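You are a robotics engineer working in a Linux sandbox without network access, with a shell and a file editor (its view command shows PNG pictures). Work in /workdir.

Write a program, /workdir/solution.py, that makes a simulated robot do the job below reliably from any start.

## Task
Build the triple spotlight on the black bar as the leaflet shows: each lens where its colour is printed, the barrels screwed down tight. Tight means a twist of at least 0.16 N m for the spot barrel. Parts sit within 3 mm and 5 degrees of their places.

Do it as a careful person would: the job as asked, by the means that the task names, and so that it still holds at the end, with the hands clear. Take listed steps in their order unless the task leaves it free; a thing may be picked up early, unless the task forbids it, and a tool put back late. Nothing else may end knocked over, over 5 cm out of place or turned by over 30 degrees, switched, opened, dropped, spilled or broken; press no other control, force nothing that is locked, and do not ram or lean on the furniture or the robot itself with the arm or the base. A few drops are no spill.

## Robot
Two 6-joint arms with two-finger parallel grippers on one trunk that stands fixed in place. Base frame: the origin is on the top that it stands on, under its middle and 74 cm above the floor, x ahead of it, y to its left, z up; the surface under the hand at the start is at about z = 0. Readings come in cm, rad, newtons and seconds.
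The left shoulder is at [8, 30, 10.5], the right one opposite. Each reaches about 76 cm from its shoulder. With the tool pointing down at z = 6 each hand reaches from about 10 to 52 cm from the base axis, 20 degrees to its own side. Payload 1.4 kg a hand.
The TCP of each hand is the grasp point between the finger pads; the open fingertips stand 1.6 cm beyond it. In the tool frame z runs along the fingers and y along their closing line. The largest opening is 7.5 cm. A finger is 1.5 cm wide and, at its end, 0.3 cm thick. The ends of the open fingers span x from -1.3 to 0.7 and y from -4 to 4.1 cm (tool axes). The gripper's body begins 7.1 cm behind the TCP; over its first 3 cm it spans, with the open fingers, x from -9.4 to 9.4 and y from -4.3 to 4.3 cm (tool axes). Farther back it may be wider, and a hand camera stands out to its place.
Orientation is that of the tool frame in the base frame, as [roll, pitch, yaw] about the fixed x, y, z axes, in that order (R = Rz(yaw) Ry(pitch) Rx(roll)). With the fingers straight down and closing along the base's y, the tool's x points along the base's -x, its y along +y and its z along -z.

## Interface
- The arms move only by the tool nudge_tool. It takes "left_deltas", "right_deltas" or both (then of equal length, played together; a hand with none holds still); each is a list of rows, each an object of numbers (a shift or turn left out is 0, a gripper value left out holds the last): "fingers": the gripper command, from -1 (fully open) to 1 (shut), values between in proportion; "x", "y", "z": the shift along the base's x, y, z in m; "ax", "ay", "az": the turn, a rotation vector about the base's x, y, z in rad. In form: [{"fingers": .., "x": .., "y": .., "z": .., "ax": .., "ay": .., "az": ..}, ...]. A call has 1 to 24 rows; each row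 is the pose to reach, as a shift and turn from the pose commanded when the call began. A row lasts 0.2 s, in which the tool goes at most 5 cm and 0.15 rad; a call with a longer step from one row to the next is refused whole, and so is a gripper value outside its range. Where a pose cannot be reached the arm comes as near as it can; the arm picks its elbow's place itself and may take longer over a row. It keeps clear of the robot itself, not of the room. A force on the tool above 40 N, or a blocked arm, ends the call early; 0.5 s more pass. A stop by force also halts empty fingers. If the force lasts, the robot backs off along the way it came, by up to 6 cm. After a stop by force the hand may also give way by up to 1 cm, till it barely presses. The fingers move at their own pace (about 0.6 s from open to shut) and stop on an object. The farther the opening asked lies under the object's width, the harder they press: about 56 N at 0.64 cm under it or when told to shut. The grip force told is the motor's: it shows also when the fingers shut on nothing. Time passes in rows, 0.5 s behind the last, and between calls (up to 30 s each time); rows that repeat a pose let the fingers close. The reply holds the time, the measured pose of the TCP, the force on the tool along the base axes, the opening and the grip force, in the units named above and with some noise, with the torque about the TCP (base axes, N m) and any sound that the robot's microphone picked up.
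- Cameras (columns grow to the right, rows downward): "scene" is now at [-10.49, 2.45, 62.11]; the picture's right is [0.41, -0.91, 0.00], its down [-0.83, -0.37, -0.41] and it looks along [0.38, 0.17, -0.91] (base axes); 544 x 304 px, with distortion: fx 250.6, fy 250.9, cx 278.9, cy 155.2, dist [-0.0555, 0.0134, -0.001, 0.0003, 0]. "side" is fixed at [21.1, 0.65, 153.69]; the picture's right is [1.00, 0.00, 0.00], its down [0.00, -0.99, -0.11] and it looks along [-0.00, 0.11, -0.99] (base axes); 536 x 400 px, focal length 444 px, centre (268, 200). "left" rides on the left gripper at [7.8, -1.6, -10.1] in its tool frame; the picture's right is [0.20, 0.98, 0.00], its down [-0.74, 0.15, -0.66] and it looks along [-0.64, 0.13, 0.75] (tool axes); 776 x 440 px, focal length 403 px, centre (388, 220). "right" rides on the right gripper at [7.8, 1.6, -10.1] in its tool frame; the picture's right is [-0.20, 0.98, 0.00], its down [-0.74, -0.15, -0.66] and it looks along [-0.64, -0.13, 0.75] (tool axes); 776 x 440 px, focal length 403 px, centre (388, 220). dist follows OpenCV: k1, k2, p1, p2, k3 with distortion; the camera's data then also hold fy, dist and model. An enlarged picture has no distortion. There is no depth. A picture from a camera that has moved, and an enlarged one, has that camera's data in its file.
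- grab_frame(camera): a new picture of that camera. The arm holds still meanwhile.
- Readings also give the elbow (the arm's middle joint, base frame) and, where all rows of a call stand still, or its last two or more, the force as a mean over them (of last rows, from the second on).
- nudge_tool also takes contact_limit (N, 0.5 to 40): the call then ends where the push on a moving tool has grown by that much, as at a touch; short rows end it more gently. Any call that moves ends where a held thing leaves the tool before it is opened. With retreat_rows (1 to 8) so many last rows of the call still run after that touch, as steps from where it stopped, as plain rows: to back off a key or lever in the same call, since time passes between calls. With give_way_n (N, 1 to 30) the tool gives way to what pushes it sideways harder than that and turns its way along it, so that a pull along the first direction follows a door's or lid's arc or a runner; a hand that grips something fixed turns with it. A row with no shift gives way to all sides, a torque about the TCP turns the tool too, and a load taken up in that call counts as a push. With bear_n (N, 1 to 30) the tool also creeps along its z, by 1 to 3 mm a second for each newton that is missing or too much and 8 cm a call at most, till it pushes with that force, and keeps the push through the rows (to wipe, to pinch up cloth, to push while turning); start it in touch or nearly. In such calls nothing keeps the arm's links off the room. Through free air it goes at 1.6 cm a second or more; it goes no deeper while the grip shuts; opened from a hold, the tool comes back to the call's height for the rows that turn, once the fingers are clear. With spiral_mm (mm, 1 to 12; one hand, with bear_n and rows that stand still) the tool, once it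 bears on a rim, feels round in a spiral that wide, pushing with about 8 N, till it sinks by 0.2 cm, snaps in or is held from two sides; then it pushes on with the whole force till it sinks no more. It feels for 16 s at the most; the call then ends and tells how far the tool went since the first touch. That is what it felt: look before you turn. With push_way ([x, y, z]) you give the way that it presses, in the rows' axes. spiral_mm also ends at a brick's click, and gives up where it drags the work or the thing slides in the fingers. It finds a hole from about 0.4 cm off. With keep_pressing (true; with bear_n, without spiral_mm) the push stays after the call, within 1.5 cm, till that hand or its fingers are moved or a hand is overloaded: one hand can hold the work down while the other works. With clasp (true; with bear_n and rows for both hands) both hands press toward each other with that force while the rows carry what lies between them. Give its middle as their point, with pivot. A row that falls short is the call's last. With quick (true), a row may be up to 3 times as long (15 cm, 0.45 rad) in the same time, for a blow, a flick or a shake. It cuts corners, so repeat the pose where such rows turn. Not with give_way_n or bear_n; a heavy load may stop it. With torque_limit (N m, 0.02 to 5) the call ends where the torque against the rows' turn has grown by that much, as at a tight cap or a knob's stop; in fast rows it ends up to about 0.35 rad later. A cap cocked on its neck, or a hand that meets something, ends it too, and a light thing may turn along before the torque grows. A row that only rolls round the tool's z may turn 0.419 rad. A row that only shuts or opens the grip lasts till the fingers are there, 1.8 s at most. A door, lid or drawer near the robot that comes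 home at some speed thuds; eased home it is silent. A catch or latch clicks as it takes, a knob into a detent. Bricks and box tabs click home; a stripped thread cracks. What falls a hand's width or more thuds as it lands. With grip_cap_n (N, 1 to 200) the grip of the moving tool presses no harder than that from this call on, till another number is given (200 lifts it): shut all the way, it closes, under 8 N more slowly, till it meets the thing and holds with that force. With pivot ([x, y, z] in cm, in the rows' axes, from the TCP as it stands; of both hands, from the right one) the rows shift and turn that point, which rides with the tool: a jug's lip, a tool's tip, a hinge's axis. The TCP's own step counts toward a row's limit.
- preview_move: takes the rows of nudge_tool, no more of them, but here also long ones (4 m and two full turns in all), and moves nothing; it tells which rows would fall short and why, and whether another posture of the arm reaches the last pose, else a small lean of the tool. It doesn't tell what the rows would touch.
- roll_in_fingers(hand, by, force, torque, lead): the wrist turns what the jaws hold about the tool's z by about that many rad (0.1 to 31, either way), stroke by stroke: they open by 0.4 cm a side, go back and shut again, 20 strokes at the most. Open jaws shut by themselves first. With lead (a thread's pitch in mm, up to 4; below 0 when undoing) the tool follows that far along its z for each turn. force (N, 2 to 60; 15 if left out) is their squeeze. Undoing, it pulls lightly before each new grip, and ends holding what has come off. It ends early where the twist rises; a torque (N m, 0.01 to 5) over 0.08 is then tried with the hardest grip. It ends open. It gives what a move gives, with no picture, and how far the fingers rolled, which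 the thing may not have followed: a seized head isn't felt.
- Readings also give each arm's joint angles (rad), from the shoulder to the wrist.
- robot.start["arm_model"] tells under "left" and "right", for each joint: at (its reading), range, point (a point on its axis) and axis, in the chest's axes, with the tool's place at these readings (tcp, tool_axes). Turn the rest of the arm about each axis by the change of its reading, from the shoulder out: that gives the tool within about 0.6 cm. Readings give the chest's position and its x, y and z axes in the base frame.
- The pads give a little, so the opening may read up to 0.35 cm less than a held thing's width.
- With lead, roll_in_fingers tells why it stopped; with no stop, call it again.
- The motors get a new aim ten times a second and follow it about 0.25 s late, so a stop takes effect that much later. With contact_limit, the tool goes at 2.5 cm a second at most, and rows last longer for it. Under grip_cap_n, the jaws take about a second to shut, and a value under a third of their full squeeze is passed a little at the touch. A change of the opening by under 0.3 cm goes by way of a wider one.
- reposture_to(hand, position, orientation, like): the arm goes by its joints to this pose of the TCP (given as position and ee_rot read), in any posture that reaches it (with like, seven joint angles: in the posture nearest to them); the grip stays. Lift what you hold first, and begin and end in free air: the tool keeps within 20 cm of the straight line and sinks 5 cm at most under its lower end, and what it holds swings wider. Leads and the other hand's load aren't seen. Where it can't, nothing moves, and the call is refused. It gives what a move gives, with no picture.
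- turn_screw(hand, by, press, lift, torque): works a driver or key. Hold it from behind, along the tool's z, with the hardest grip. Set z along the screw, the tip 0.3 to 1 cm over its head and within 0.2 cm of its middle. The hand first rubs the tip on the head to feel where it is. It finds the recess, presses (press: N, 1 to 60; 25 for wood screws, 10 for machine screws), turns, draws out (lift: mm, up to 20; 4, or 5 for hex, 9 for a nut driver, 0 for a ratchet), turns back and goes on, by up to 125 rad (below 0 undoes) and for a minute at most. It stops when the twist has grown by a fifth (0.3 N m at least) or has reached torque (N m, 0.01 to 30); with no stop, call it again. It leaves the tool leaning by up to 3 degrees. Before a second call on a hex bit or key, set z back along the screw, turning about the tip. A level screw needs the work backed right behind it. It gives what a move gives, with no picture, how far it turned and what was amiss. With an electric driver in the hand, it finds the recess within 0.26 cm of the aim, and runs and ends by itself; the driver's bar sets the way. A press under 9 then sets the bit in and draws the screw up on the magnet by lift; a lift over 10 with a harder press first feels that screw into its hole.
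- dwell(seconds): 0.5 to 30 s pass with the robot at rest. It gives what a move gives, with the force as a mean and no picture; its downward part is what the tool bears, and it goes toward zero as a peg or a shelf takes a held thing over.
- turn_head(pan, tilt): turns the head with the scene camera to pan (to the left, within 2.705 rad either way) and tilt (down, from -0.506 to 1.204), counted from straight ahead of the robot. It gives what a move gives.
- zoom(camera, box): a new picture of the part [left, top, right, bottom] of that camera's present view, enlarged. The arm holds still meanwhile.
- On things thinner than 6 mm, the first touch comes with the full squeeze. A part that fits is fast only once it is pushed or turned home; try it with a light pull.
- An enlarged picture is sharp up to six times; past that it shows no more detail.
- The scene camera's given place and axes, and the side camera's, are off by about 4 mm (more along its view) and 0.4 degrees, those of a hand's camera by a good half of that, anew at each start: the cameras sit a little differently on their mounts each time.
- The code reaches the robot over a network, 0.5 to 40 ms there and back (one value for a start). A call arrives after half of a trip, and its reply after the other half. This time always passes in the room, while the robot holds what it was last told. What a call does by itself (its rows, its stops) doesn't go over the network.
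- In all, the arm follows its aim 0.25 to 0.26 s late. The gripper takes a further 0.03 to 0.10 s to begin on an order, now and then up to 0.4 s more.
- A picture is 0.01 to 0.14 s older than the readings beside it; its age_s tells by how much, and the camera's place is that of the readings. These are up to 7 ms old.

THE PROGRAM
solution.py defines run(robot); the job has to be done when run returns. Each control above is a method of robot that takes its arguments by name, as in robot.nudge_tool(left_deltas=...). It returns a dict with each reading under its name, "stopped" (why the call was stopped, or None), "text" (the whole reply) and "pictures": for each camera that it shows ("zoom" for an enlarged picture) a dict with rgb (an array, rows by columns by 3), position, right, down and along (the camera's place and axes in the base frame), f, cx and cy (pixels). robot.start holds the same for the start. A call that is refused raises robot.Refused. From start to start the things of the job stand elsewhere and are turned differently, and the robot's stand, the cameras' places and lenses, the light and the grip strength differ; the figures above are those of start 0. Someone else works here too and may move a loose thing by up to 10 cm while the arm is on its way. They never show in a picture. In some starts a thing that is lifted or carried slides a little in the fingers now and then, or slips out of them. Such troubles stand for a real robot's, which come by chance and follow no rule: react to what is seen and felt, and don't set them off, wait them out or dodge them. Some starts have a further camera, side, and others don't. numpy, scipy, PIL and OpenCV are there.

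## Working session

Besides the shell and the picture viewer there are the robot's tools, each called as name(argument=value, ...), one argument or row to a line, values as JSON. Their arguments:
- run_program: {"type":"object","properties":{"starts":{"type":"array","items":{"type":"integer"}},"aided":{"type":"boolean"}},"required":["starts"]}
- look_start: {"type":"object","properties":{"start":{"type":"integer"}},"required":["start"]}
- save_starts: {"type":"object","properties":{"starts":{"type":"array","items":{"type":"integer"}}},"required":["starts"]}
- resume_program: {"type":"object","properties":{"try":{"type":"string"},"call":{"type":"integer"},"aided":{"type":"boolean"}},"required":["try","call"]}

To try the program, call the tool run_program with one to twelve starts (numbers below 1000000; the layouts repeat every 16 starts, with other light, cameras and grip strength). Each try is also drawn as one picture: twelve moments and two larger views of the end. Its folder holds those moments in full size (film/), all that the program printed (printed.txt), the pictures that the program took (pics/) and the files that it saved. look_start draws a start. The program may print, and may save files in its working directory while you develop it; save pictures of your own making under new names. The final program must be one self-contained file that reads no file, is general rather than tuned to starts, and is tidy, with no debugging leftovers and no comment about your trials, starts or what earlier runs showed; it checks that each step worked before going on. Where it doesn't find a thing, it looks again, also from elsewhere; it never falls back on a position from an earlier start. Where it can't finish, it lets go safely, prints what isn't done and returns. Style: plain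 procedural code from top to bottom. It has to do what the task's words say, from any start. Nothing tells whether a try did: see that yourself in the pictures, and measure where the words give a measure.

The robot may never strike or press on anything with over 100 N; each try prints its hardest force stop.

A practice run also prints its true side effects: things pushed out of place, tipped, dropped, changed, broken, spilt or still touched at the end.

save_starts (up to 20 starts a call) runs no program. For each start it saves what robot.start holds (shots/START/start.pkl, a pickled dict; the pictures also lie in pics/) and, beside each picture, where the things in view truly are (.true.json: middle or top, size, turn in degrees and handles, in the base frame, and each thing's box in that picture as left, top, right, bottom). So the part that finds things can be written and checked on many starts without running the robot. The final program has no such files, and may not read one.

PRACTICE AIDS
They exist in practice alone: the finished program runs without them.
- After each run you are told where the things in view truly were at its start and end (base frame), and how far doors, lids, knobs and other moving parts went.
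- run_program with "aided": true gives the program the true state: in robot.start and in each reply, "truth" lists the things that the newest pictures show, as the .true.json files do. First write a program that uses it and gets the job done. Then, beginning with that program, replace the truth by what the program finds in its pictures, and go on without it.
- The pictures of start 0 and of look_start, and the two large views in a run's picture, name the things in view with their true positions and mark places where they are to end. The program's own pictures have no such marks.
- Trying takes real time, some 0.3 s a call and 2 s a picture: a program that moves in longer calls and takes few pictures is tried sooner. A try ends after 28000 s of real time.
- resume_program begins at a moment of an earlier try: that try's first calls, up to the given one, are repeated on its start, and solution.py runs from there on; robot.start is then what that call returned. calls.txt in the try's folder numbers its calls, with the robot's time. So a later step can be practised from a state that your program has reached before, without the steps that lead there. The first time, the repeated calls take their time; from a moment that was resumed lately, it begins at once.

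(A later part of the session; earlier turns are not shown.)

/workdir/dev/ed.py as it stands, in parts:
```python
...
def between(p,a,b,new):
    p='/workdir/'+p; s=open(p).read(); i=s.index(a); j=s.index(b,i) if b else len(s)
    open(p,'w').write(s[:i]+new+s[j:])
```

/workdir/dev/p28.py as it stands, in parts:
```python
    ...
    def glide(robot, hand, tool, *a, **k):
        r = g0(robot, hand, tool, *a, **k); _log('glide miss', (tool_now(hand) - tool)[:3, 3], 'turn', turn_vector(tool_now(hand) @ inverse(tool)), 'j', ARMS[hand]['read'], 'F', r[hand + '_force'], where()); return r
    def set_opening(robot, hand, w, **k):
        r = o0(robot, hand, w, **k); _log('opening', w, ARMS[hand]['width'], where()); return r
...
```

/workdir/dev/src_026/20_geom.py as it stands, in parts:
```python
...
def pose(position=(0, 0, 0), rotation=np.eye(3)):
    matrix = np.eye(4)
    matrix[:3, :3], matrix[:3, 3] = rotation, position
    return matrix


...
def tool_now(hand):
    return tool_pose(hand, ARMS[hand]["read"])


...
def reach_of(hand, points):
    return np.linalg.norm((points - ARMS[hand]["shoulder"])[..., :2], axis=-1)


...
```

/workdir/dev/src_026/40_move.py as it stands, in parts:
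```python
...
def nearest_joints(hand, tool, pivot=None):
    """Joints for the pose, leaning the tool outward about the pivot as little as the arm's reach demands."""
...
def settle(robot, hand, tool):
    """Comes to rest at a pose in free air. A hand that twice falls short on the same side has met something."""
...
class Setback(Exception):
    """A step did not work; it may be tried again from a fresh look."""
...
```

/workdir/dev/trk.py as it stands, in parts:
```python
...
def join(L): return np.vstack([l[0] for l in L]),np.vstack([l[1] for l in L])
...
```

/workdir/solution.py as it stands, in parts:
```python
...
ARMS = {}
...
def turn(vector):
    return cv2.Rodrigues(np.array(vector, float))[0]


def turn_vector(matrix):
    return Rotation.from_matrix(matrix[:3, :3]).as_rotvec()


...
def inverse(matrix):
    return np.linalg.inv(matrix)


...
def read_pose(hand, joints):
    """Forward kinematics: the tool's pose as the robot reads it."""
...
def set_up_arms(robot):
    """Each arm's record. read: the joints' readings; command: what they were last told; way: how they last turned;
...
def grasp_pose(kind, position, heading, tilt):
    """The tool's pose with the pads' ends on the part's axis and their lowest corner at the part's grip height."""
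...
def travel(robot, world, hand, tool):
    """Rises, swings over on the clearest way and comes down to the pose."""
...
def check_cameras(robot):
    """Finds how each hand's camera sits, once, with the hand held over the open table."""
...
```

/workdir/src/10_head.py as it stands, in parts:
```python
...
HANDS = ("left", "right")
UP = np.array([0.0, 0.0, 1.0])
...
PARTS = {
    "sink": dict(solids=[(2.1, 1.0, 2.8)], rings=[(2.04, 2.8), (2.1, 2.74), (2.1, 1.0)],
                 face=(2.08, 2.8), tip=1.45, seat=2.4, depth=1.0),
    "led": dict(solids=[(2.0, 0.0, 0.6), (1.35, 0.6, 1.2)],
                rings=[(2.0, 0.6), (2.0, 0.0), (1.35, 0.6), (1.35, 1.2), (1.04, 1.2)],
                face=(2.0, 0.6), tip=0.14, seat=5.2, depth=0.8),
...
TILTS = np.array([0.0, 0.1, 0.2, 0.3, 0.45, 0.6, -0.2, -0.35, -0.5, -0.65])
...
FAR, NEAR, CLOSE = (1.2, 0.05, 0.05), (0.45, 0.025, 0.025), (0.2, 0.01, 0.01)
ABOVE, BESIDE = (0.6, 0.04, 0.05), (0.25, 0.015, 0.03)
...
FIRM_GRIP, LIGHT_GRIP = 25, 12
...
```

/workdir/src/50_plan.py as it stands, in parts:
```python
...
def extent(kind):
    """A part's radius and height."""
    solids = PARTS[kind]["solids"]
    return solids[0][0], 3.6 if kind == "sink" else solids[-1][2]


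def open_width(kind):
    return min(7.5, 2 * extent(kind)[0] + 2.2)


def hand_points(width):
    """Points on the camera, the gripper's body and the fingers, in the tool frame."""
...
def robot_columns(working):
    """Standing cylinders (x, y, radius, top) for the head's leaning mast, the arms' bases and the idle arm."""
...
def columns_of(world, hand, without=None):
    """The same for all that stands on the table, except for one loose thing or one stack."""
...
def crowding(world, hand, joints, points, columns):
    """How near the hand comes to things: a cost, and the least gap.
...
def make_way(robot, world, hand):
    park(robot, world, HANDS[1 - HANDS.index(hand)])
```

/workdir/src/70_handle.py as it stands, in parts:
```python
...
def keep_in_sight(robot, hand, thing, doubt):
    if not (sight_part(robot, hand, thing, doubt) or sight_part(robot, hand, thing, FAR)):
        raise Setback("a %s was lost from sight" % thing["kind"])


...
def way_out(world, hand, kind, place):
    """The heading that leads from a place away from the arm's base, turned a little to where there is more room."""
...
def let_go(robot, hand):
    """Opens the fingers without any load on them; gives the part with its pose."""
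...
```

run_program(
  starts=[171,187,203],
  aided=true,
)

```text
start 171: the program ran to its end; ended at 157 s after 89 calls; force stops 0; side effects: none; picture: runs/029_start171/film.png
truly, at the start (base frame, cm): ceiling bar middle [22.4, -11.0, 1.7], turned -83.0 degrees; heat sink middle [35.5, -0.7, 1.8], turned 163.0 degrees; led module middle [11.0, 12.1, 0.6], turned 126.0 degrees; reflector cup middle [10.3, 4.2, 1.2], turned 125.0 degrees; amber lens middle [0.9, -19.5, 0.6], turned 1.0 degrees; heat sink middle [-4.1, 22.2, 1.8], turned -32.0 degrees; reflector cup middle [31.5, 11.9, 1.2], turned -84.0 degrees; white lens middle [25.5, -52.9, 0.6], turned 24.0 degrees; heat sink middle [26.9, 34.4, 1.8], turned -130.0 degrees; led module middle [28.5, 24.2, 0.6], turned 96.0 degrees; reflector cup middle [22.7, 17.2, 1.2], turned 36.0 degrees; blue lens middle [36.3, -15.7, 0.6], turned 91.0 degrees; spot barrel middle [35.1, -28.3, 3.5], turned 31.0 degrees; spot barrel middle [41.6, -48.4, 3.5], turned 31.0 degrees; spot barrel middle [8.7, -44.8, 3.5], turned -135.0 degrees; supply carton middle [54.5, 39.5, 4.5], turned -93.0 degrees
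truly, at the end (base frame, cm): ceiling bar middle [22.4, -11.0, 1.7], turned -83.0 degrees; heat sink middle [35.5, -0.7, 1.8], turned 163.0 degrees; led module middle [11.0, 12.1, 0.6], turned 126.0 degrees; reflector cup middle [10.3, 4.2, 1.2], turned 125.0 degrees; amber lens middle [29.4, -44.9, 0.6], turned 147.0 degrees; heat sink middle [-4.1, 22.2, 1.8], turned -32.0 degrees; led module middle [24.9, 43.4, 0.6], turned -116.0 degrees; reflector cup middle [31.5, 11.9, 1.2], turned -84.0 degrees; white lens middle [25.5, -52.9, 0.6], turned 24.0 degrees; heat sink middle [26.9, 34.4, 1.8], turned -130.0 degrees; led module middle [28.5, 24.2, 0.6], turned 96.0 degrees; reflector cup middle [22.7, 17.2, 1.2], turned 36.0 degrees; blue lens middle [36.3, -15.7, 0.6], turned 91.0 degrees; spot barrel middle [35.1, -28.3, 3.5], turned 31.0 degrees; spot barrel middle [41.6, -48.4, 3.5], turned 31.0 degrees; spot barrel middle [8.7, -44.8, 3.5], turned -135.0 degrees
picked [[-6.3, -16.6, 3.1]]

start 187: the program ran to its end; ended at 101 s after 64 calls; force stops 0; side effects: none; picture: runs/029_start187/film.png
truly, at the start (base frame, cm): ceiling bar middle [22.4, -11.0, 1.7], turned -83.0 degrees; heat sink middle [35.5, -0.7, 1.8], turned 163.0 degrees; led module middle [11.0, 12.1, 0.6], turned 126.0 degrees; reflector cup middle [10.3, 4.2, 1.2], turned 125.0 degrees; amber lens middle [0.9, -19.5, 0.6], turned 1.0 degrees; heat sink middle [-4.1, 22.2, 1.8], turned -32.0 degrees; led module middle [24.9, 43.4, 0.6], turned -116.0 degrees; reflector cup middle [31.5, 11.9, 1.2], turned -84.0 degrees; white lens middle [25.5, -52.9, 0.6], turned 24.0 degrees; heat sink middle [26.9, 34.4, 1.8], turned -130.0 degrees; led module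 middle [28.5, 24.2, 0.6], turned 96.0 degrees; reflector cup middle [22.7, 17.2, 1.2], turned 36.0 degrees; blue lens middle [36.3, -15.7, 0.6], turned 91.0 degrees; spot barrel middle [35.1, -28.3, 3.5], turned 31.0 degrees; spot barrel middle [41.6, -48.4, 3.5], turned 31.0 degrees; spot barrel middle [8.7, -44.8, 3.5], turned -135.0 degrees
truly, at the end (base frame, cm): ceiling bar middle [22.4, -11.0, 1.7], turned -83.0 degrees; heat sink middle [35.5, -0.7, 1.8], turned 163.0 degrees; led module middle [11.0, 12.1, 0.6], turned 126.0 degrees; reflector cup middle [10.3, 4.2, 1.2], turned 125.0 degrees; amber lens middle [3.9, -20.9, 0.6], turned -76.0 degrees; heat sink middle [-4.1, 22.2, 1.8], turned -32.0 degrees; led module middle [24.9, 43.4, 0.6], turned -116.0 degrees; reflector cup middle [31.5, 11.9, 1.2], turned -84.0 degrees; white lens middle [25.5, -52.9, 0.6], turned 24.0 degrees; heat sink middle [26.9, 34.4, 1.8], turned -130.0 degrees; led module middle [28.5, 24.2, 0.6], turned 96.0 degrees; reflector cup middle [22.7, 17.2, 1.2], turned 36.0 degrees; blue lens middle [36.3, -15.7, 0.6], turned 91.0 degrees; spot barrel middle [35.1, -28.3, 3.5], turned 31.0 degrees; spot barrel middle [41.6, -48.4, 3.5], turned 31.0 degrees; spot barrel middle [8.7, -44.8, 3.5], turned -135.0 degrees
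draw the fingers missed a lens

start 203: the program ran to its end; ended at 97 s after 64 calls; force stops 0; side effects: none; picture: runs/029_start203/film.png
truly, at the start (base frame, cm): ceiling bar middle [22.4, -11.0, 1.7], turned -83.0 degrees; heat sink middle [35.5, -0.7, 1.8], turned 163.0 degrees; led module middle [11.0, 12.1, 0.6], turned 126.0 degrees; reflector cup middle [10.3, 4.2, 1.2], turned 125.0 degrees; amber lens middle [0.9, -19.5, 0.6], turned 1.0 degrees; heat sink middle [-4.1, 22.2, 1.8], turned -32.0 degrees; led module middle [24.9, 43.4, 0.6], turned -116.0 degrees; reflector cup middle [31.5, 11.9, 1.2], turned -84.0 degrees; white lens middle [25.5, -52.9, 0.6], turned 24.0 degrees; heat sink middle [26.9, 34.4, 1.8], turned -130.0 degrees; led module middle [28.5, 24.2, 0.6], turned 96.0 degrees; reflector cup middle [22.7, 17.2, 1.2], turned 36.0 degrees; blue lens middle [36.3, -15.7, 0.6], turned 91.0 degrees; spot barrel middle [35.1, -28.3, 3.5], turned 31.0 degrees; spot barrel middle [41.6, -48.4, 3.5], turned 31.0 degrees; spot barrel middle [8.7, -44.8, 3.5], turned -135.0 degrees
truly, at the end (base frame, cm): ceiling bar middle [22.4, -11.0, 1.7], turned -83.0 degrees; heat sink middle [35.5, -0.7, 1.8], turned 163.0 degrees; led module middle [11.0, 12.1, 0.6], turned 126.0 degrees; reflector cup middle [10.3, 4.2, 1.2], turned 125.0 degrees; amber lens middle [2.6, -20.5, 0.6], turned -7.0 degrees; heat sink middle [-4.1, 22.2, 1.8], turned -32.0 degrees; led module middle [24.9, 43.4, 0.6], turned -116.0 degrees; reflector cup middle [31.5, 11.9, 1.2], turned -84.0 degrees; white lens middle [25.5, -52.9, 0.6], turned 24.0 degrees; heat sink middle [26.9, 34.4, 1.8], turned -130.0 degrees; led module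 middle [28.5, 24.2, 0.6], turned 96.0 degrees; reflector cup middle [22.7, 17.2, 1.2], turned 36.0 degrees; blue lens middle [36.3, -15.7, 0.6], turned 91.0 degrees; spot barrel middle [35.1, -28.3, 3.5], turned 31.0 degrees; spot barrel middle [41.6, -48.4, 3.5], turned 31.0 degrees; spot barrel middle [8.7, -44.8, 3.5], turned -135.0 degrees
draw the fingers missed a lens
```

```bash
cd /workdir/runs; for s in 171 187 203; do echo == $s; cut -c1-250 029_start$s/trace.txt | grep -v calibrate | sed -n '6,42p'; done
```

```text
== 171
  39  approach right ('lens', 'amber') at [  0.5 -19.7] seat 2 spot [  6. -56.   0.] cost 16.5 tilt -0.65 head 2.49->6.41  t=23 real=62
  44   sight_part True [lens 0.69] change [ 44.  -20.7   0.    0.    0.   -0. ] bias [ 0.2 -0.2  0.   0.   0.  -5.5]
  44  approach False
  44  draw_out 
  44   way_out 2.7451599255501895
  47   sight_part True [lens 0.86] change [-8.   6.1 -0.   0.  -0.  -0. ] bias [ -0.3  -0.7   0.    0.    0.  -16. ]
  49   sight_part True [lens 0.90] change [-1.7  0.2  0.  -0.   0.   0. ] bias [  0.1  -0.7  -0.    0.    0.  -16.3]
  51   sight_part True [lens 0.94] change [-0.7  0.6 -0.   0.  -0.  -0. ] bias [  0.1  -0.7  -0.    0.    0.  -16.1]
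  52   send right {} F [-3.6, 0.3, -0.8] M [-0.04, -0.04, -0.05]  ["right hand out of reach, approached as far as the arm can: row 4 (row 4: the arm would meet the robot's body; short by 0.4 cm and 0.0 rad)"]
  52   glide miss [-1.25  0.46  0.01] turn [ 0.01 -0.    0.  ] j [ 2.41  0.22  2.31  1.25  0.2  -0.27] F [-3.6, 0.3, -0.8] [[0.9, -19.5, 0.6]]
  53   sight_part True [lens 0.99] change [-0.3  1.   0.  -0.   0.   0. ] bias [  0.2  -0.7  -0.    0.    0.  -16.4]
  54   opening 0.0 3.89 [[1.0, -19.6, 0.6]]
  55   glide miss [-0.35 -0.06 -0.14] turn [-0.01  0.01 -0.01] j [ 2.49  0.45  1.97  1.37  0.14 -0.2 ] F [3.2, -1.8, 0.0] [[-6.2, -16.6, 0.7]]
  56   opening 6.6000000000000005 6.58 [[-6.2, -16.6, 0.6]]
  57   sight_part True [lens 0.95] change [-2.2 -2.5 -0.  -0.  -0.   0. ] bias [  0.3  -0.9  -0.    0.    0.  -16.4]
  57  approach right ('lens', 'amber') at [ -3.3 -18.3] seat 2 spot None cost 1.5 tilt 0.1 head 3.27->7.07  t=88 real=123
  61   sight_part True [lens 0.98] change [-13.    5.5   0.   -0.   -0.    0. ] bias [ 0.8 -4.5  0.   0.   0.   0.3]
  61  approach True
  61  pick_up 
  63   sight_part True [lens 0.83,lens 0.99] change [0.7 1.  0.  0.  0.  0. ] bias [ 0.7 -5.1  0.   0.   0.  -1.6]
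  65   sight_part True [lens 0.99] change [-0.5 -0.  -0.  -0.   0.   0. ] bias [ 0.6 -5.1  0.   0.   0.  -1.9]
  66   sink_by 0.23 went 0.24 F [0.4, 1.0, 1.4]
  67    opening 0.0 4.27 [[-6.2, -16.6, 0.6]]
  67   grip True 4.27
  68   glide miss [ 0.04 -0.06  0.08] turn [0.01 0.01 0.  ] j [ 2.38 -0.36  2.41  1.1  -0.08 -0.9 ] F [-0.3, 0.7, -1.6] [[-6.3, -16.6, 3.1]]
  68  set_down 
  74   sink_by 0.50 went 0.44 F [-0.3, 0.0, 2.2]
  75   sink_by 0.50 went 0.70 F [1.2, 0.6, 1.2]
  76   sink_by 0.50 went 0.63 F [0.5, 0.2, 1.6]
  77   sink_by 0.50 went 0.32 F [0.9, -0.1, 1.9]
  78   sink_by 0.50 went 0.60 F [1.0, -0.2, 1.3]
  79   sink_by 0.50 went 0.38 F [1.7, -0.4, 0.9]
  80   sink_by 0.50 went 0.32 F [1.7, -0.7, 6.2]
  81   sink_by 0.50 went 0.02 F [2.1, -0.3, 11.2]
  83   opening 6.6000000000000005 6.58 [[29.4, -44.9, 0.6]]
  84   glide miss [-0.15  0.02 -0.03] turn [-0. -0. -0.] j [-0.52  0.13  2.    0.9   0.02 -0.  ] F [-0.1, 0.0, -2.4] [[29.4, -44.9, 0.6]]
  84  withdraw 
== 187
  39  approach right ('lens', 'amber') at [  0.8 -19.9] seat 2 spot [  6. -56.   0.] cost 19.3 tilt -0.65 head 2.49->6.28  t=23 real=65
  44   sight_part True [lens 0.70] change [ 41.  -22.5   0.   -0.    0.   -0. ] bias [  0.5   0.6   0.    0.    0.  -18.2]
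  44  approach False
  44  draw_out 
  44   way_out 2.7425340386012658
  47   sight_part True [lens 0.83] change [-2.3  9.8  0.   0.  -0.  -0. ] bias [ -0.2   0.1  -0.    0.    0.  -17.6]
  49   sight_part True [lens 0.86] change [-3.3  0.1  0.  -0.   0.   0. ] bias [ -0.6  -0.1  -0.    0.    0.  -16. ]
  51   sight_part True [lens 0.88] change [-0.9  0.3  0.  -0.   0.  -0. ] bias [ -0.7  -0.1  -0.    0.    0.  -15.6]
  52   send right {} F [-3.2, 1.4, -1.3] M [-0.07, -0.02, -0.04]  ["right hand out of reach, approached as far as the arm can: row 3 (row 3: the arm would meet the robot's body; short by 0.4 cm and 0.0 rad)"]
  52   glide miss [-1.74  0.69  0.16] turn [0.01 0.   0.01] j [ 2.4   0.2   2.31  1.25  0.2  -0.28] F [-3.2, 1.4, -1.3] [[0.9, -19.5, 0.6]]
  53   sight_part True [lens 0.89] change [ 0.1  1.4  0.  -0.   0.   0. ] bias [ -0.6  -0.1  -0.    0.    0.  -15.2]
  54   opening 0.0 0.0 [[3.9, -20.9, 0.6]]
  54   !! draw_out the fingers missed a lens []
  56  opening 6.6 6.6 [[3.9, -20.9, 0.6]]
  56  withdraw 
  60   send right {} F [1.1, -1.0, 0.2] M [0.04, 0.03, 0.01]  ["right hand out of reach, approached as far as the arm can: row 2 (row 2: the arm would meet the robot's body; short by 1.8 cm and 0.017 rad)"]
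== 203
  39  approach right ('lens', 'amber') at [  0.5 -19.2] seat 2 spot None cost 14.9 tilt -0.5 head 2.49->2.75  t=23 real=65
  44   sight_part True [lens 0.65] change [ 43.6 -29.9   0.    0.    0.    0. ] bias [-0.3  0.5  0.   0.   0.  -7.6]
  44  approach False
  44  draw_out 
  44   way_out 2.6961564749723443
  47   sight_part True [lens 0.71] change [-4.8  9.1 -0.  -0.  -0.  -0. ] bias [ -0.3  -0.5  -0.    0.    0.  -17.2]
  49   sight_part True [lens 0.88] change [-2.9 -0.3  0.   0.   0.   0. ] bias [ -0.2  -0.3  -0.    0.    0.  -17.6]
  51   sight_part True [lens 0.94] change [-0.6  0.1  0.   0.   0.  -0. ] bias [ -0.2  -0.3  -0.    0.    0.  -17.1]
  52   send right {} F [-2.7, 1.5, -0.9] M [-0.08, -0.02, -0.07]  ["right hand out of reach, approached as far as the arm can: row 4 (row 4: the arm would meet the robot's body; short by 0.6 cm and 0.0 rad)"]
  52   glide miss [-1.32  0.68  0.17] turn [ 0.01 -0.   -0.01] j [ 2.38  0.2   2.3   1.26  0.19 -0.25] F [-2.7, 1.5, -0.9] [[0.9, -19.5, 0.6]]
  53   sight_part True [lens 1.00] change [ 0.   1.3 -0.  -0.   0.  -0. ] bias [ -0.1  -0.3  -0.    0.    0.  -17. ]
  54   opening 0.0 0.0 [[2.6, -20.5, 0.6]]
  54   !! draw_out the fingers missed a lens []
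  56  opening 6.6 6.58 [[2.6, -20.5, 0.6]]
  56  withdraw 
  60   send right {} F [0.7, 0.6, -0.9] M [0.03, 0.06, 0.04]  ["right hand out of reach, approached as far as the arm can: row 2 (row 2: the arm would meet the robot's body; short by 1.7 cm and 0.017 rad)"]
```

```bash
cd /workdir; cat > dev/p30.py <<'E'


def run(robot):
    import re
    set_up_arms(robot)
    world = dict(loose=[], bar=None, colours=None, stacks=[[], [], []], overhang=np.full((1, 1), -10, np.float32))
    check_cameras(robot)
    lens = np.array([4.0, -21.4, 1.2]); h = 'right'
    def scan(heads, tilts, dz=0.0, side=0.0, width=6.6):
        origin = read_pose(h, ARMS[h]['command'])
        for tilt in tilts:
            line = []
            for head in heads:
                out = turn([0, 0, head])
                offs, rows = np.arange(4, -1.76, -0.25), []
                for off in offs:
                    t = grasp_pose('lens', lens + out @ [off, side, dz], head, tilt)
                    v = np.r_[(t - origin)[:3, 3] / 100, turn_vector(t @ inverse(origin)), 1 - width / 3.75]
                    rows.append(dict(zip(("x", "y", "z", "ax", "ay", "az", "fingers"), v.tolist())))
                try: r = robot.preview_move(right_deltas=rows)['text']
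                except robot.Refused as e: r = 'REFUSED %s' % e
                m = re.findall(r'row (\d+): ([^;]*); short by ([\d.]+) cm and ([\d.]+)', r)
                line.append('%.1f:%s' % (head, '%.2f%s' % (offs[int(m[0][0]) - 1] + float(m[0][2]), ('' if 'body' in m[0][1] else '(' + m[0][1][:14] + ')') + ('*' if m[0][0] == '1' else '')) if m else r[:20]))
            print('tilt', tilt, 'dz', dz, 'side', side, 'w', width, ' '.join(line))
    def go(head):
        T = grasp_pose('lens', lens + turn([0, 0, head]) @ [5, 0, 2.5], head, -0.6)
        travel(robot, world, h, T)
    go(0.9); scan((0.2, 0.5, 0.8, 1.1, 1.4), (-0.35, -0.5, -0.65, -0.75))
    go(2.8); heads = (2.1, 2.3, 2.5, 2.7, 2.9, 3.1, 3.4)
    scan(heads, (-0.5, -0.65, -0.72, -0.8, -0.9))
    scan(heads[1:5], (-0.65,), dz=1.0); scan(heads[1:5], (-0.65,), dz=-1.0); scan(heads[1:5], (-0.65,), width=0.0)
    scan(heads[1:5], (-0.65,), side=1.2); scan(heads[1:5], (-0.65,), side=-1.2)
E
cat src/*.py dev/p30.py > solution.py
```

```text
(no output)
```

run_program(
  starts=[171],
  aided=true,
)

```text
start 171: the program ran to its end; ended at 27 s after 83 calls; force stops 0; side effects: none; picture: runs/030_start171/film.png
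truly, at the start (base frame, cm): ceiling bar middle [22.4, -11.0, 1.7], turned -83.0 degrees; heat sink middle [35.5, -0.7, 1.8], turned 163.0 degrees; led module middle [11.0, 12.1, 0.6], turned 126.0 degrees; reflector cup middle [10.3, 4.2, 1.2], turned 125.0 degrees; amber lens middle [0.9, -19.5, 0.6], turned 1.0 degrees; heat sink middle [-4.1, 22.2, 1.8], turned -32.0 degrees; reflector cup middle [31.5, 11.9, 1.2], turned -84.0 degrees; white lens middle [25.5, -52.9, 0.6], turned 24.0 degrees; heat sink middle [26.9, 34.4, 1.8], turned -130.0 degrees; led module middle [28.5, 24.2, 0.6], turned 96.0 degrees; reflector cup middle [22.7, 17.2, 1.2], turned 36.0 degrees; blue lens middle [36.3, -15.7, 0.6], turned 91.0 degrees; spot barrel middle [35.1, -28.3, 3.5], turned 31.0 degrees; spot barrel middle [41.6, -48.4, 3.5], turned 31.0 degrees; spot barrel middle [8.7, -44.8, 3.5], turned -135.0 degrees; supply carton middle [54.5, 39.5, 4.5], turned -93.0 degrees
truly, at the end (base frame, cm): ceiling bar middle [22.4, -11.0, 1.7], turned -83.0 degrees; heat sink middle [35.5, -0.7, 1.8], turned 163.0 degrees; led module middle [11.0, 12.1, 0.6], turned 126.0 degrees; reflector cup middle [10.3, 4.2, 1.2], turned 125.0 degrees; amber lens middle [0.9, -19.5, 0.6], turned 1.0 degrees; heat sink middle [-4.1, 22.2, 1.8], turned -32.0 degrees; led module middle [24.9, 43.4, 0.6], turned -116.0 degrees; reflector cup middle [31.5, 11.9, 1.2], turned -84.0 degrees; white lens middle [25.5, -52.9, 0.6], turned 24.0 degrees; heat sink middle [26.9, 34.4, 1.8], turned -130.0 degrees; led module middle [28.5, 24.2, 0.6], turned 96.0 degrees; reflector cup middle [22.7, 17.2, 1.2], turned 36.0 degrees; blue lens middle [36.3, -15.7, 0.6], turned 91.0 degrees; spot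 barrel middle [35.1, -28.3, 3.5], turned 31.0 degrees; spot barrel middle [41.6, -48.4, 3.5], turned 31.0 degrees; spot barrel middle [8.7, -44.8, 3.5], turned -135.0 degrees
tilt -0.35 dz 0.0 side 0.0 w 6.6 0.2:7.30* 0.5:6.20* 0.8:5.70* 1.1:6.10* 1.4:6.80*
tilt -0.5 dz 0.0 side 0.0 w 6.6 0.2:7.30* 0.5:6.10* 0.8:5.60* 1.1:6.10* 1.4:6.70*
tilt -0.65 dz 0.0 side 0.0 w 6.6 0.2:7.30* 0.5:6.10* 0.8:5.50* 1.1:6.00* 1.4:6.80*
tilt -0.75 dz 0.0 side 0.0 w 6.6 0.2:7.30* 0.5:6.10* 0.8:5.50* 1.1:6.00* 1.4:6.70*
tilt -0.5 dz 0.0 side 0.0 w 6.6 2.1:5.00* 2.3:1.15 2.5:1.40 2.7:1.90 2.9:2.25 3.1:2.05 3.4:3.40
tilt -0.65 dz 0.0 side 0.0 w 6.6 2.1:5.20* 2.3:0.15 2.5:0.15 2.7:0.85 2.9:1.40 3.1:1.90 3.4:2.75
tilt -0.72 dz 0.0 side 0.0 w 6.6 2.1:5.30* 2.3:3.90 2.5:0.05 2.7:0.75 2.9:1.35 3.1:1.90 3.4:2.75
tilt -0.8 dz 0.0 side 0.0 w 6.6 2.1:5.40* 2.3:3.90 2.5:-0.10 2.7:0.75 2.9:1.25 3.1:1.80 3.4:2.65
tilt -0.9 dz 0.0 side 0.0 w 6.6 2.1:5.40* 2.3:0.00 2.5:-0.10 2.7:0.65 2.9:1.25 3.1:1.75 3.4:2.65
tilt -0.65 dz 1.0 side 0.0 w 6.6 2.3:0.90 2.5:0.75 2.7:1.40 2.9:2.00
tilt -0.65 dz -1.0 side 0.0 w 6.6 2.3:-0.25 2.5:0.15 2.7:0.75 2.9:1.25
tilt -0.65 dz 0.0 side 0.0 w 0.0 2.3:0.15 2.5:0.15 2.7:0.85 2.9:1.40
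tilt -0.65 dz 0.0 side 1.2 w 6.6 2.3:1.30 2.5:1.00 2.7:1.10 2.9:2.00
tilt -0.65 dz 0.0 side -1.2 w 6.6 2.3:4.60* 2.5:1.15 2.7:1.50 2.9:1.90
```

```bash
cd /workdir/dev; python3 - <<'E'
from ed import *
between('src/70_handle.py','def way_out(','def let_go(','''def way_out(world, hand, kind, place):
    """The heading that leads from a place straight away from the arm's base, and the roomiest slide near to it."""
    x, y, _, _ = min(robot_columns(hand), key=lambda column: np.linalg.norm(place[:2] - column[:2]) - column[2])
    heading = np.arctan2(place[1] - y, place[0] - x)
    points, columns = hand_points(open_width(kind)), columns_of(world, hand)

    def room(slide):
        tool = grasp_pose(kind, place + slide + 3.0 * UP, heading, TILTS.min())
        return crowding(world, hand, nearest_joints(hand, tool), points, columns)[1]

    return heading, max([turn([0, 0, heading + aside]) @ [7.5, 0, 0] for aside in (-0.35, 0.0, 0.35)], key=room)


def draw_out(robot, world, things):
    """Pinches a part that stands too near an arm's base for a proper grasp, and slides it away from there."""
    thing, hand = min(itertools.product(things, HANDS), key=lambda pair: reach_of(pair[1], pair[0]["pose"][:3, 3]))
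    kind, place = thing["kind"], thing.get("mapped", thing["pose"])[:3, 3]
    if reach_of(hand, place) > 16:
        raise Setback("no %s can be taken to the bar" % kind)
    (heading, slide), low = way_out(world, hand, kind, place), -0.75 * PARTS[kind]["tip"]

    def beside(gap, height):
        return grasp_pose(kind, thing["pose"][:3, 3] + turn([0, 0, heading]) @ [gap, 0, height], heading, TILTS.min())

    make_way(robot, world, hand)
    ARMS[hand]["fingers"] = 1 - open_width(kind) / 3.75
    travel(robot, world, hand, beside(4.0, 4.0))
    for gap, height, doubt in ((4.0, 3.0, FAR), (2.5, 0.8, ABOVE), (2.0, low + 0.1, BESIDE)):
        settle(robot, hand, beside(gap, height))
        keep_in_sight(robot, hand, thing, doubt)
    glide(robot, hand, beside(0.0, low), 0.5)
    keep_in_sight(robot, hand, thing, BESIDE)
    if np.linalg.norm((tool_now(hand) - beside(0.0, low))[:3, 3]) > 1.25:
        raise Setback("the fingers do not get to a %s" % kind)
    set_opening(robot, hand, 0.0, grip_cap_n=LIGHT_GRIP)
    if ARMS[hand]["width"] < extent(kind)[0]:
        raise Setback("the fingers missed a %s" % kind)
    glide(robot, hand, pose(slide + 0.3 * UP) @ tool_now(hand), 0.5)
    set_opening(robot, hand, open_width(kind))
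    thing["pose"] = pose(slide) @ thing["pose"]
    keep_in_sight(robot, hand, thing, FAR)


''')
E
cd ..; ./build.sh dev/p28.py; awk 'length>120' src/*.py
```

```text
2011 solution.py
```

run_program(
  starts=[171,187,203,219,235],
  aided=true,
)

```text
start 171: the program ran to its end; ended at 91 s after 63 calls; force stops 0; side effects: none; picture: runs/031_start171/film.png
truly, at the start (base frame, cm): ceiling bar middle [22.4, -11.0, 1.7], turned -83.0 degrees; heat sink middle [35.5, -0.7, 1.8], turned 163.0 degrees; led module middle [11.0, 12.1, 0.6], turned 126.0 degrees; reflector cup middle [10.3, 4.2, 1.2], turned 125.0 degrees; amber lens middle [0.9, -19.5, 0.6], turned 1.0 degrees; heat sink middle [-4.1, 22.2, 1.8], turned -32.0 degrees; reflector cup middle [31.5, 11.9, 1.2], turned -84.0 degrees; white lens middle [25.5, -52.9, 0.6], turned 24.0 degrees; heat sink middle [26.9, 34.4, 1.8], turned -130.0 degrees; led module middle [28.5, 24.2, 0.6], turned 96.0 degrees; reflector cup middle [22.7, 17.2, 1.2], turned 36.0 degrees; blue lens middle [36.3, -15.7, 0.6], turned 91.0 degrees; spot barrel middle [35.1, -28.3, 3.5], turned 31.0 degrees; spot barrel middle [41.6, -48.4, 3.5], turned 31.0 degrees; spot barrel middle [8.7, -44.8, 3.5], turned -135.0 degrees; supply carton middle [54.5, 39.5, 4.5], turned -93.0 degrees
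truly, at the end (base frame, cm): ceiling bar middle [22.4, -11.0, 1.7], turned -83.0 degrees; heat sink middle [35.5, -0.7, 1.8], turned 163.0 degrees; led module middle [11.0, 12.1, 0.6], turned 126.0 degrees; reflector cup middle [10.3, 4.2, 1.2], turned 125.0 degrees; amber lens middle [0.9, -19.3, 0.6], turned 0.0 degrees; heat sink middle [-4.1, 22.2, 1.8], turned -32.0 degrees; led module middle [24.9, 43.4, 0.6], turned -116.0 degrees; reflector cup middle [31.5, 11.9, 1.2], turned -84.0 degrees; white lens middle [25.5, -52.9, 0.6], turned 24.0 degrees; heat sink middle [26.9, 34.4, 1.8], turned -130.0 degrees; led module middle [28.5, 24.2, 0.6], turned 96.0 degrees; reflector cup middle [22.7, 17.2, 1.2], turned 36.0 degrees; blue lens middle [36.3, -15.7, 0.6], turned 91.0 degrees; spot barrel middle [35.1, -28.3, 3.5], turned 31.0 degrees; spot barrel middle [41.6, -48.4, 3.5], turned 31.0 degrees; spot barrel middle [8.7, -44.8, 3.5], turned -135.0 degrees
draw the fingers do not get to a lens

start 187: the program ran to its end; ended at 159 s after 90 calls; force stops 0; side effects: none; picture: runs/031_start187/film.png
truly, at the start (base frame, cm): ceiling bar middle [22.4, -11.0, 1.7], turned -83.0 degrees; heat sink middle [35.5, -0.7, 1.8], turned 163.0 degrees; led module middle [11.0, 12.1, 0.6], turned 126.0 degrees; reflector cup middle [10.3, 4.2, 1.2], turned 125.0 degrees; amber lens middle [0.9, -19.5, 0.6], turned 1.0 degrees; heat sink middle [-4.1, 22.2, 1.8], turned -32.0 degrees; led module middle [24.9, 43.4, 0.6], turned -116.0 degrees; reflector cup middle [31.5, 11.9, 1.2], turned -84.0 degrees; white lens middle [25.5, -52.9, 0.6], turned 24.0 degrees; heat sink middle [26.9, 34.4, 1.8], turned -130.0 degrees; led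 module middle [28.5, 24.2, 0.6], turned 96.0 degrees; reflector cup middle [22.7, 17.2, 1.2], turned 36.0 degrees; blue lens middle [36.3, -15.7, 0.6], turned 91.0 degrees; spot barrel middle [35.1, -28.3, 3.5], turned 31.0 degrees; spot barrel middle [41.6, -48.4, 3.5], turned 31.0 degrees; spot barrel middle [8.7, -44.8, 3.5], turned -135.0 degrees
truly, at the end (base frame, cm): ceiling bar middle [22.4, -11.0, 1.7], turned -83.0 degrees; heat sink middle [35.5, -0.7, 1.8], turned 163.0 degrees; led module middle [11.0, 12.1, 0.6], turned 126.0 degrees; reflector cup middle [10.3, 4.2, 1.2], turned 125.0 degrees; amber lens middle [25.8, -40.3, 0.6], turned 151.0 degrees; heat sink middle [-4.1, 22.2, 1.8], turned -32.0 degrees; led module middle [24.9, 43.4, 0.6], turned -116.0 degrees; reflector cup middle [31.5, 11.9, 1.2], turned -84.0 degrees; white lens middle [25.5, -52.9, 0.6], turned 24.0 degrees; heat sink middle [26.9, 34.4, 1.8], turned -130.0 degrees; led module middle [28.5, 24.2, 0.6], turned 96.0 degrees; reflector cup middle [22.7, 17.2, 1.2], turned 36.0 degrees; blue lens middle [36.3, -15.7, 0.6], turned 91.0 degrees; spot barrel middle [35.1, -28.3, 3.5], turned 31.0 degrees; spot barrel middle [41.6, -48.4, 3.5], turned 31.0 degrees; spot barrel middle [8.7, -44.8, 3.5], turned -135.0 degrees
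picked [[-6.6, -16.7, 3.1]]

start 203: the program ran to its end; ended at 93 s after 63 calls; force stops 0; side effects: none; picture: runs/031_start203/film.png
truly, at the start (base frame, cm): ceiling bar middle [22.4, -11.0, 1.7], turned -83.0 degrees; heat sink middle [35.5, -0.7, 1.8], turned 163.0 degrees; led module middle [11.0, 12.1, 0.6], turned 126.0 degrees; reflector cup middle [10.3, 4.2, 1.2], turned 125.0 degrees; amber lens middle [0.9, -19.5, 0.6], turned 1.0 degrees; heat sink middle [-4.1, 22.2, 1.8], turned -32.0 degrees; led module middle [24.9, 43.4, 0.6], turned -116.0 degrees; reflector cup middle [31.5, 11.9, 1.2], turned -84.0 degrees; white lens middle [25.5, -52.9, 0.6], turned 24.0 degrees; heat sink middle [26.9, 34.4, 1.8], turned -130.0 degrees; led module middle [28.5, 24.2, 0.6], turned 96.0 degrees; reflector cup middle [22.7, 17.2, 1.2], turned 36.0 degrees; blue lens middle [36.3, -15.7, 0.6], turned 91.0 degrees; spot barrel middle [35.1, -28.3, 3.5], turned 31.0 degrees; spot barrel middle [41.6, -48.4, 3.5], turned 31.0 degrees; spot barrel middle [8.7, -44.8, 3.5], turned -135.0 degrees
truly, at the end (base frame, cm): ceiling bar middle [22.4, -11.0, 1.7], turned -83.0 degrees; heat sink middle [35.5, -0.7, 1.8], turned 163.0 degrees; led module middle [11.0, 12.1, 0.6], turned 126.0 degrees; reflector cup middle [10.3, 4.2, 1.2], turned 125.0 degrees; amber lens middle [0.8, -19.6, 0.6], turned 1.0 degrees; heat sink middle [-4.1, 22.2, 1.8], turned -32.0 degrees; led module middle [24.9, 43.4, 0.6], turned -116.0 degrees; reflector cup middle [31.5, 11.9, 1.2], turned -84.0 degrees; white lens middle [25.5, -52.9, 0.6], turned 24.0 degrees; heat sink middle [26.9, 34.4, 1.8], turned -130.0 degrees; led module middle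 [28.5, 24.2, 0.6], turned 96.0 degrees; reflector cup middle [22.7, 17.2, 1.2], turned 36.0 degrees; blue lens middle [36.3, -15.7, 0.6], turned 91.0 degrees; spot barrel middle [35.1, -28.3, 3.5], turned 31.0 degrees; spot barrel middle [41.6, -48.4, 3.5], turned 31.0 degrees; spot barrel middle [8.7, -44.8, 3.5], turned -135.0 degrees
draw the right arm was stopped: stopped in row 2 (right hand): the arm was blocked (arm near the robot's body); the commanded pose is now the measured one
A the right arm was stopped: stopped in row 10 (right hand): the arm was blocked (arm near the robot's body); the commanded pose is now the measured one

start 219: the program ran to its end; ended at 95 s after 68 calls; force stops 0; side effects: none; picture: runs/031_start219/film.png
truly, at the start (base frame, cm): ceiling bar middle [22.4, -11.0, 1.7], turned -83.0 degrees; heat sink middle [35.5, -0.7, 1.8], turned 163.0 degrees; led module middle [11.0, 12.1, 0.6], turned 126.0 degrees; reflector cup middle [10.3, 4.2, 1.2], turned 125.0 degrees; amber lens middle [0.9, -19.5, 0.6], turned 1.0 degrees; heat sink middle [-4.1, 22.2, 1.8], turned -32.0 degrees; reflector cup middle [31.5, 11.9, 1.2], turned -84.0 degrees; white lens middle [25.5, -52.9, 0.6], turned 24.0 degrees; heat sink middle [26.9, 34.4, 1.8], turned -130.0 degrees; led module middle [28.5, 24.2, 0.6], turned 96.0 degrees; reflector cup middle [22.7, 17.2, 1.2], turned 36.0 degrees; blue lens middle [36.3, -15.7, 0.6], turned 91.0 degrees; spot barrel middle [35.1, -28.3, 3.5], turned 31.0 degrees; spot barrel middle [41.6, -48.4, 3.5], turned 31.0 degrees; spot barrel middle [8.7, -44.8, 3.5], turned -135.0 degrees; supply carton middle [54.5, 39.5, 4.5], turned -93.0 degrees
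truly, at the end (base frame, cm): ceiling bar middle [22.4, -11.0, 1.7], turned -83.0 degrees; heat sink middle [35.5, -0.7, 1.8], turned 163.0 degrees; led module middle [11.0, 12.1, 0.6], turned 126.0 degrees; reflector cup middle [10.3, 4.2, 1.2], turned 125.0 degrees; amber lens middle [1.1, -20.1, 0.6], turned 1.0 degrees; heat sink middle [-4.1, 22.2, 1.8], turned -32.0 degrees; led module middle [24.9, 43.4, 0.6], turned -116.0 degrees; reflector cup middle [31.5, 11.9, 1.2], turned -84.0 degrees; white lens middle [25.5, -52.9, 0.6], turned 24.0 degrees; heat sink middle [26.9, 34.4, 1.8], turned -130.0 degrees; led module middle [28.5, 24.2, 0.6], turned 96.0 degrees; reflector cup middle [22.7, 17.2, 1.2], turned 36.0 degrees; blue lens middle [36.3, -15.7, 0.6], turned 91.0 degrees; spot barrel middle [35.1, -28.3, 3.5], turned 31.0 degrees; spot barrel middle [41.6, -48.4, 3.5], turned 31.0 degrees; spot barrel middle [8.7, -44.8, 3.5], turned -135.0 degrees
draw a lens was lost from sight

start 235: the program ran to its end; ended at 98 s after 65 calls; force stops 0; side effects: none; picture: runs/031_start235/film.png
truly, at the start (base frame, cm): ceiling bar middle [22.4, -11.0, 1.7], turned -83.0 degrees; heat sink middle [35.5, -0.7, 1.8], turned 163.0 degrees; led module middle [11.0, 12.1, 0.6], turned 126.0 degrees; reflector cup middle [10.3, 4.2, 1.2], turned 125.0 degrees; amber lens middle [0.9, -19.5, 0.6], turned 1.0 degrees; heat sink middle [-4.1, 22.2, 1.8], turned -32.0 degrees; led module middle [24.9, 43.4, 0.6], turned -116.0 degrees; reflector cup middle [31.5, 11.9, 1.2], turned -84.0 degrees; white lens middle [25.5, -52.9, 0.6], turned 24.0 degrees; heat sink middle [26.9, 34.4, 1.8], turned -130.0 degrees; led module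 middle [28.5, 24.2, 0.6], turned 96.0 degrees; reflector cup middle [22.7, 17.2, 1.2], turned 36.0 degrees; blue lens middle [36.3, -15.7, 0.6], turned 91.0 degrees; spot barrel middle [35.1, -28.3, 3.5], turned 31.0 degrees; spot barrel middle [41.6, -48.4, 3.5], turned 31.0 degrees; spot barrel middle [8.7, -44.8, 3.5], turned -135.0 degrees
truly, at the end (base frame, cm): ceiling bar middle [22.4, -11.0, 1.7], turned -83.0 degrees; heat sink middle [35.5, -0.7, 1.8], turned 163.0 degrees; led module middle [11.0, 12.1, 0.6], turned 126.0 degrees; reflector cup middle [10.3, 4.2, 1.2], turned 125.0 degrees; amber lens middle [1.0, -19.3, 0.6], turned 1.0 degrees; heat sink middle [-4.1, 22.2, 1.8], turned -32.0 degrees; led module middle [24.9, 43.4, 0.6], turned -116.0 degrees; reflector cup middle [31.5, 11.9, 1.2], turned -84.0 degrees; white lens middle [25.5, -52.9, 0.6], turned 24.0 degrees; heat sink middle [26.9, 34.4, 1.8], turned -130.0 degrees; led module middle [28.5, 24.2, 0.6], turned 96.0 degrees; reflector cup middle [22.7, 17.2, 1.2], turned 36.0 degrees; blue lens middle [36.3, -15.7, 0.6], turned 91.0 degrees; spot barrel middle [35.1, -28.3, 3.5], turned 31.0 degrees; spot barrel middle [41.6, -48.4, 3.5], turned 31.0 degrees; spot barrel middle [8.7, -44.8, 3.5], turned -135.0 degrees
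draw the right arm was stopped: stopped in row 2 (right hand): the arm was blocked (arm near the robot's body); the commanded pose is now the measured one
```

```bash
cd /workdir/runs; for s in 171 187 203 219 235; do echo == $s; sed -n '6,$p' 031_start$s/trace.txt | grep -E "approach .*lens|way_out|send|glide miss|!!|opening 0|False" | cut -c1-230 | head -14; done
```

```text
== 171
  39  approach right ('lens', 'amber') at [  0.5 -19.7] seat 2 spot [  6. -56.   0.] cost 16.5 tilt -0.65 head 2.49->6.28  t=22 real=73
  44  approach False
  44   way_out (np.float64(2.4503837604378536), array([-7.07,  2.51,  0.  ]))
  52   glide miss [-0.74  0.78  0.07] turn [ 0.04  0.03 -0.01] j [ 2.23  0.29  2.24  1.28  0.15 -0.16] F [-5.9, 5.5, 6.5] [[0.9, -19.5, 0.6]]
  53   !! draw_out the fingers do not get to a lens []
  59   send right {} F [-2.3, 1.9, 4.8] M [0.02, 0.1, -0.14]  ["right hand out of reach, approached as far as the arm can: row 2 (row 2: the arm would meet the robot's body; short by 2.0 cm and 0.017 rad)"]
  63   send right {} F [-6.7, -0.7, 7.9] M [0.33, 0.05, 0.24]  ["right hand out of reach, approached as far as the arm can: row 4 (row 4: the arm would meet the robot's body; short by 0.4 cm and 0.122 rad)"]
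== 187
  39  approach right ('lens', 'amber') at [  0.8 -19.9] seat 2 spot [  6. -56.   0.] cost 19.3 tilt -0.65 head 2.49->6.28  t=23 real=78
  44  approach False
  44   way_out (np.float64(2.441365173613714), array([-7.04,  2.57,  0.  ]))
  52   send right {} F [-3.1, 1.2, -0.8] M [-0.06, -0.04, -0.06]  ["right hand out of reach, approached as far as the arm can: row 4 (row 4: the arm would meet the robot's body; short by 0.4 cm and 0.0 rad)"]
  52   glide miss [-0.35  0.2   0.04] turn [-0. -0. -0.] j [ 2.21  0.3   2.26  1.29  0.15 -0.17] F [-3.1, 1.2, -0.8] [[0.9, -19.5, 0.6]]
  54   opening 0.0 4.3 [[0.9, -19.4, 0.6]]
  55   glide miss [-0.39  0.17 -0.13] turn [0.   0.01 0.  ] j [ 2.36  0.49  1.94  1.41  0.08 -0.05] F [2.4, -2.3, 0.1] [[-6.6, -16.5, 0.7]]
  57  approach right ('lens', 'amber') at [ -3.6 -18.3] seat 2 spot None cost 1.9 tilt 0.1 head 3.27->7.20  t=88 real=144
  67    opening 0.0 4.25 [[-6.6, -16.7, 0.6]]
  68   glide miss [ 0.03 -0.05  0.04] turn [0.01 0.01 0.  ] j [ 2.4  -0.36  2.42  1.1  -0.07 -0.89] F [-0.7, 0.6, -2.3] [[-6.6, -16.7, 3.1]]
  85   glide miss [ 0.   -0.    0.08] turn [-0.   -0.01 -0.  ] j [-0.42 -0.05  2.2   0.92  0.02 -0.05] F [0.1, -0.2, -2.0] [[25.8, -40.3, 0.6]]
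== 203
  39  approach right ('lens', 'amber') at [  0.5 -19.2] seat 2 spot None cost 14.8 tilt -0.5 head 2.49->2.75  t=22 real=76
  44  approach False
  44   way_out (np.float64(2.395335087213369), array([-6.92,  2.89,  0.  ]))
  52   glide miss [ 0.01  0.12 -0.01] turn [ 0. -0.  0.] j [ 2.19  0.27  2.28  1.28  0.14 -0.15] F [-3.5, 1.9, -0.8] [[0.9, -19.5, 0.6]]
  54   opening 0.0 4.26 [[0.8, -19.6, 0.6]]
  55   send right {} F [-1.2, -0.2, 0.0] M [0.01, 0.02, 0.0] stopped in row 2 (right hand): the arm was blocked (arm near the robot's body); the commanded pose is now the measured one ["right hand out of reach, approached as far a
  55   !! draw_out the right arm was stopped: stopped in row 2 (right hand): the arm was blocked (arm near the robot's body); the commanded pose is now the measured one []
  56  send right {} F [-0.3, -0.1, -0.8] M [0.01, -0.03, 0.01]  ['stops so far: 1']
  57  send right {} F [-0.6, -0.3, -0.3] M [0.0, -0.03, 0.01]  ['stops so far: 1']
  58   send left {} F [-0.3, 0.6, 0.3] M [-0.03, 0.01, 0.03]  ['stops so far: 1']
  59   send left {} F [-0.7, 0.5, 1.4] M [-0.05, 0.0, 0.04]  ['stops so far: 1']
  60   send right {} F [0.5, 0.3, 0.0] M [0.0, 0.06, 0.0]  ['stops so far: 1']
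  61   send right {} F [0.4, -0.7, -0.5] M [0.03, 0.02, -0.03]  ["right hand out of reach, approached as far as the arm can: row 2 (row 2: the arm would meet the robot's body; short by 1.9 cm and 0.017 rad)", 'stops so far: 1']
  63   send right {} F [-0.8, 0.6, -0.1] M [0.0, 0.01, 0.07] stopped in row 10 (right hand): the arm was blocked (arm near the robot's body); the commanded pose is now the measured one ["right hand out of reach, approached as far 
== 219
  39  approach right ('lens', 'amber') at [  1.1 -19.6] seat 2 spot None cost 21.2 tilt -0.5 head 2.49->2.88  t=23 real=66
  44  approach False
  44   way_out (np.float64(2.371972178533376), array([-6.85,  3.06,  0.  ]))
  52   glide miss [-0.6   0.77 -0.  ] turn [ 0.04  0.03 -0.01] j [ 2.18  0.29  2.24  1.29  0.13 -0.13] F [-5.7, 5.8, 5.3] [[0.9, -19.5, 0.6]]
  54   opening 0.0 4.28 [[1.1, -20.1, 0.6]]
  55   send right {} F [-1.8, 0.6, 1.3] M [-0.01, 0.04, -0.06]  ["right hand out of reach, approached as far as the arm can: row 1 (row 1: the arm would meet the robot's body; short by 1.2 cm and 0.07 rad)"]
  55   glide miss [ 6.89 -3.11 -0.3 ] turn [-0. -0.  0.] j [ 2.18  0.29  2.27  1.28  0.13 -0.14] F [-1.8, 0.6, 1.3] [[1.1, -20.1, 0.6]]
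  57   sight_part False [lens 0.24] change [ 0.  0.  0. -0.  0.  0.] bias [  2.8  -4.    0.    0.    0.  -16.1]
  58   sight_part False [lens 0.25] change [ 0.  0.  0. -0.  0.  0.] bias [  2.8  -4.    0.    0.    0.  -16.1]
  58   !! draw_out a lens was lost from sight []
  59  send right {} F [-3.8, 1.4, 2.6] M [-0.06, 0.08, -0.13]  ["right hand out of reach, approached as far as the arm can: row 1 (row 1: the arm would meet the robot's body; short by 0.4 cm and 0.017 rad)"]
  64   send right {} F [-3.4, 2.1, 2.2] M [-0.03, 0.06, -0.09]  ["right hand out of reach, approached as far as the arm can: row 2 (row 2: the arm would meet the robot's body; short by 2.1 cm and 0.017 rad)"]
  68   send right {} F [0.7, -2.6, 4.5] M [-0.05, 0.1, 0.04]  ["right hand out of reach, approached as far as the arm can: row 2 (row 2: the arm would meet the robot's body; short by 0.2 cm and 0.07 rad)"]
== 235
  39  approach right ('lens', 'amber') at [  0.7 -19.2] seat 2 spot None cost 15.3 tilt -0.5 head 2.49->2.88  t=23 real=77
  44  approach False
  44   way_out (np.float64(2.3727643375656924), array([-6.85,  3.05,  0.  ]))
  52   glide miss [-0.17  0.33  0.06] turn [ 0.02  0.01 -0.  ] j [ 2.17  0.3   2.25  1.29  0.14 -0.15] F [-4.1, 3.1, 2.0] [[0.9, -19.5, 0.6]]
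  54   opening 0.0 4.27 [[1.0, -19.3, 0.6]]
  55   send right {} F [-0.5, -0.5, -0.4] M [0.03, 0.02, 0.0] stopped in row 2 (right hand): the arm was blocked (arm near the robot's body); the commanded pose is now the measured one ['stops so far: 1', "stopped in row 2 (right 
  55   !! draw_out the right arm was stopped: stopped in row 2 (right hand): the arm was blocked (arm near the robot's body); the commanded pose is now the measured one []
  56  send right {} F [-0.5, -0.1, -0.7] M [0.0, 0.01, -0.02]  ['stops so far: 1']
  57  send right {} F [0.0, 1.1, 0.4] M [0.0, 0.02, 0.0]  ['stops so far: 1']
  58   send left {} F [-0.1, -1.6, 0.1] M [-0.08, 0.03, -0.01]  ['stops so far: 1']
  59   send left {} F [1.0, -0.1, -0.1] M [-0.02, 0.0, 0.02]  ['stops so far: 1']
  60   send right {} F [-0.7, -0.8, 0.0] M [0.01, 0.02, -0.02]  ['stops so far: 1']
  61   send right {} F [0.1, -1.4, 0.0] M [0.02, 0.0, 0.0]  ["right hand out of reach, approached as far as the arm can: row 2 (row 2: the arm would meet the robot's body; short by 2.0 cm and 0.017 rad)", 'stops so far: 1']
  65   send right {} F [-4.5, 1.0, 7.7] M [0.27, 0.01, 0.23]  ["right hand out of reach, approached as far as the arm can: row 5 (row 5: the arm would meet the robot's body; short by 0.5 cm and 0.105 rad)", 'stops so far: 1']
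```

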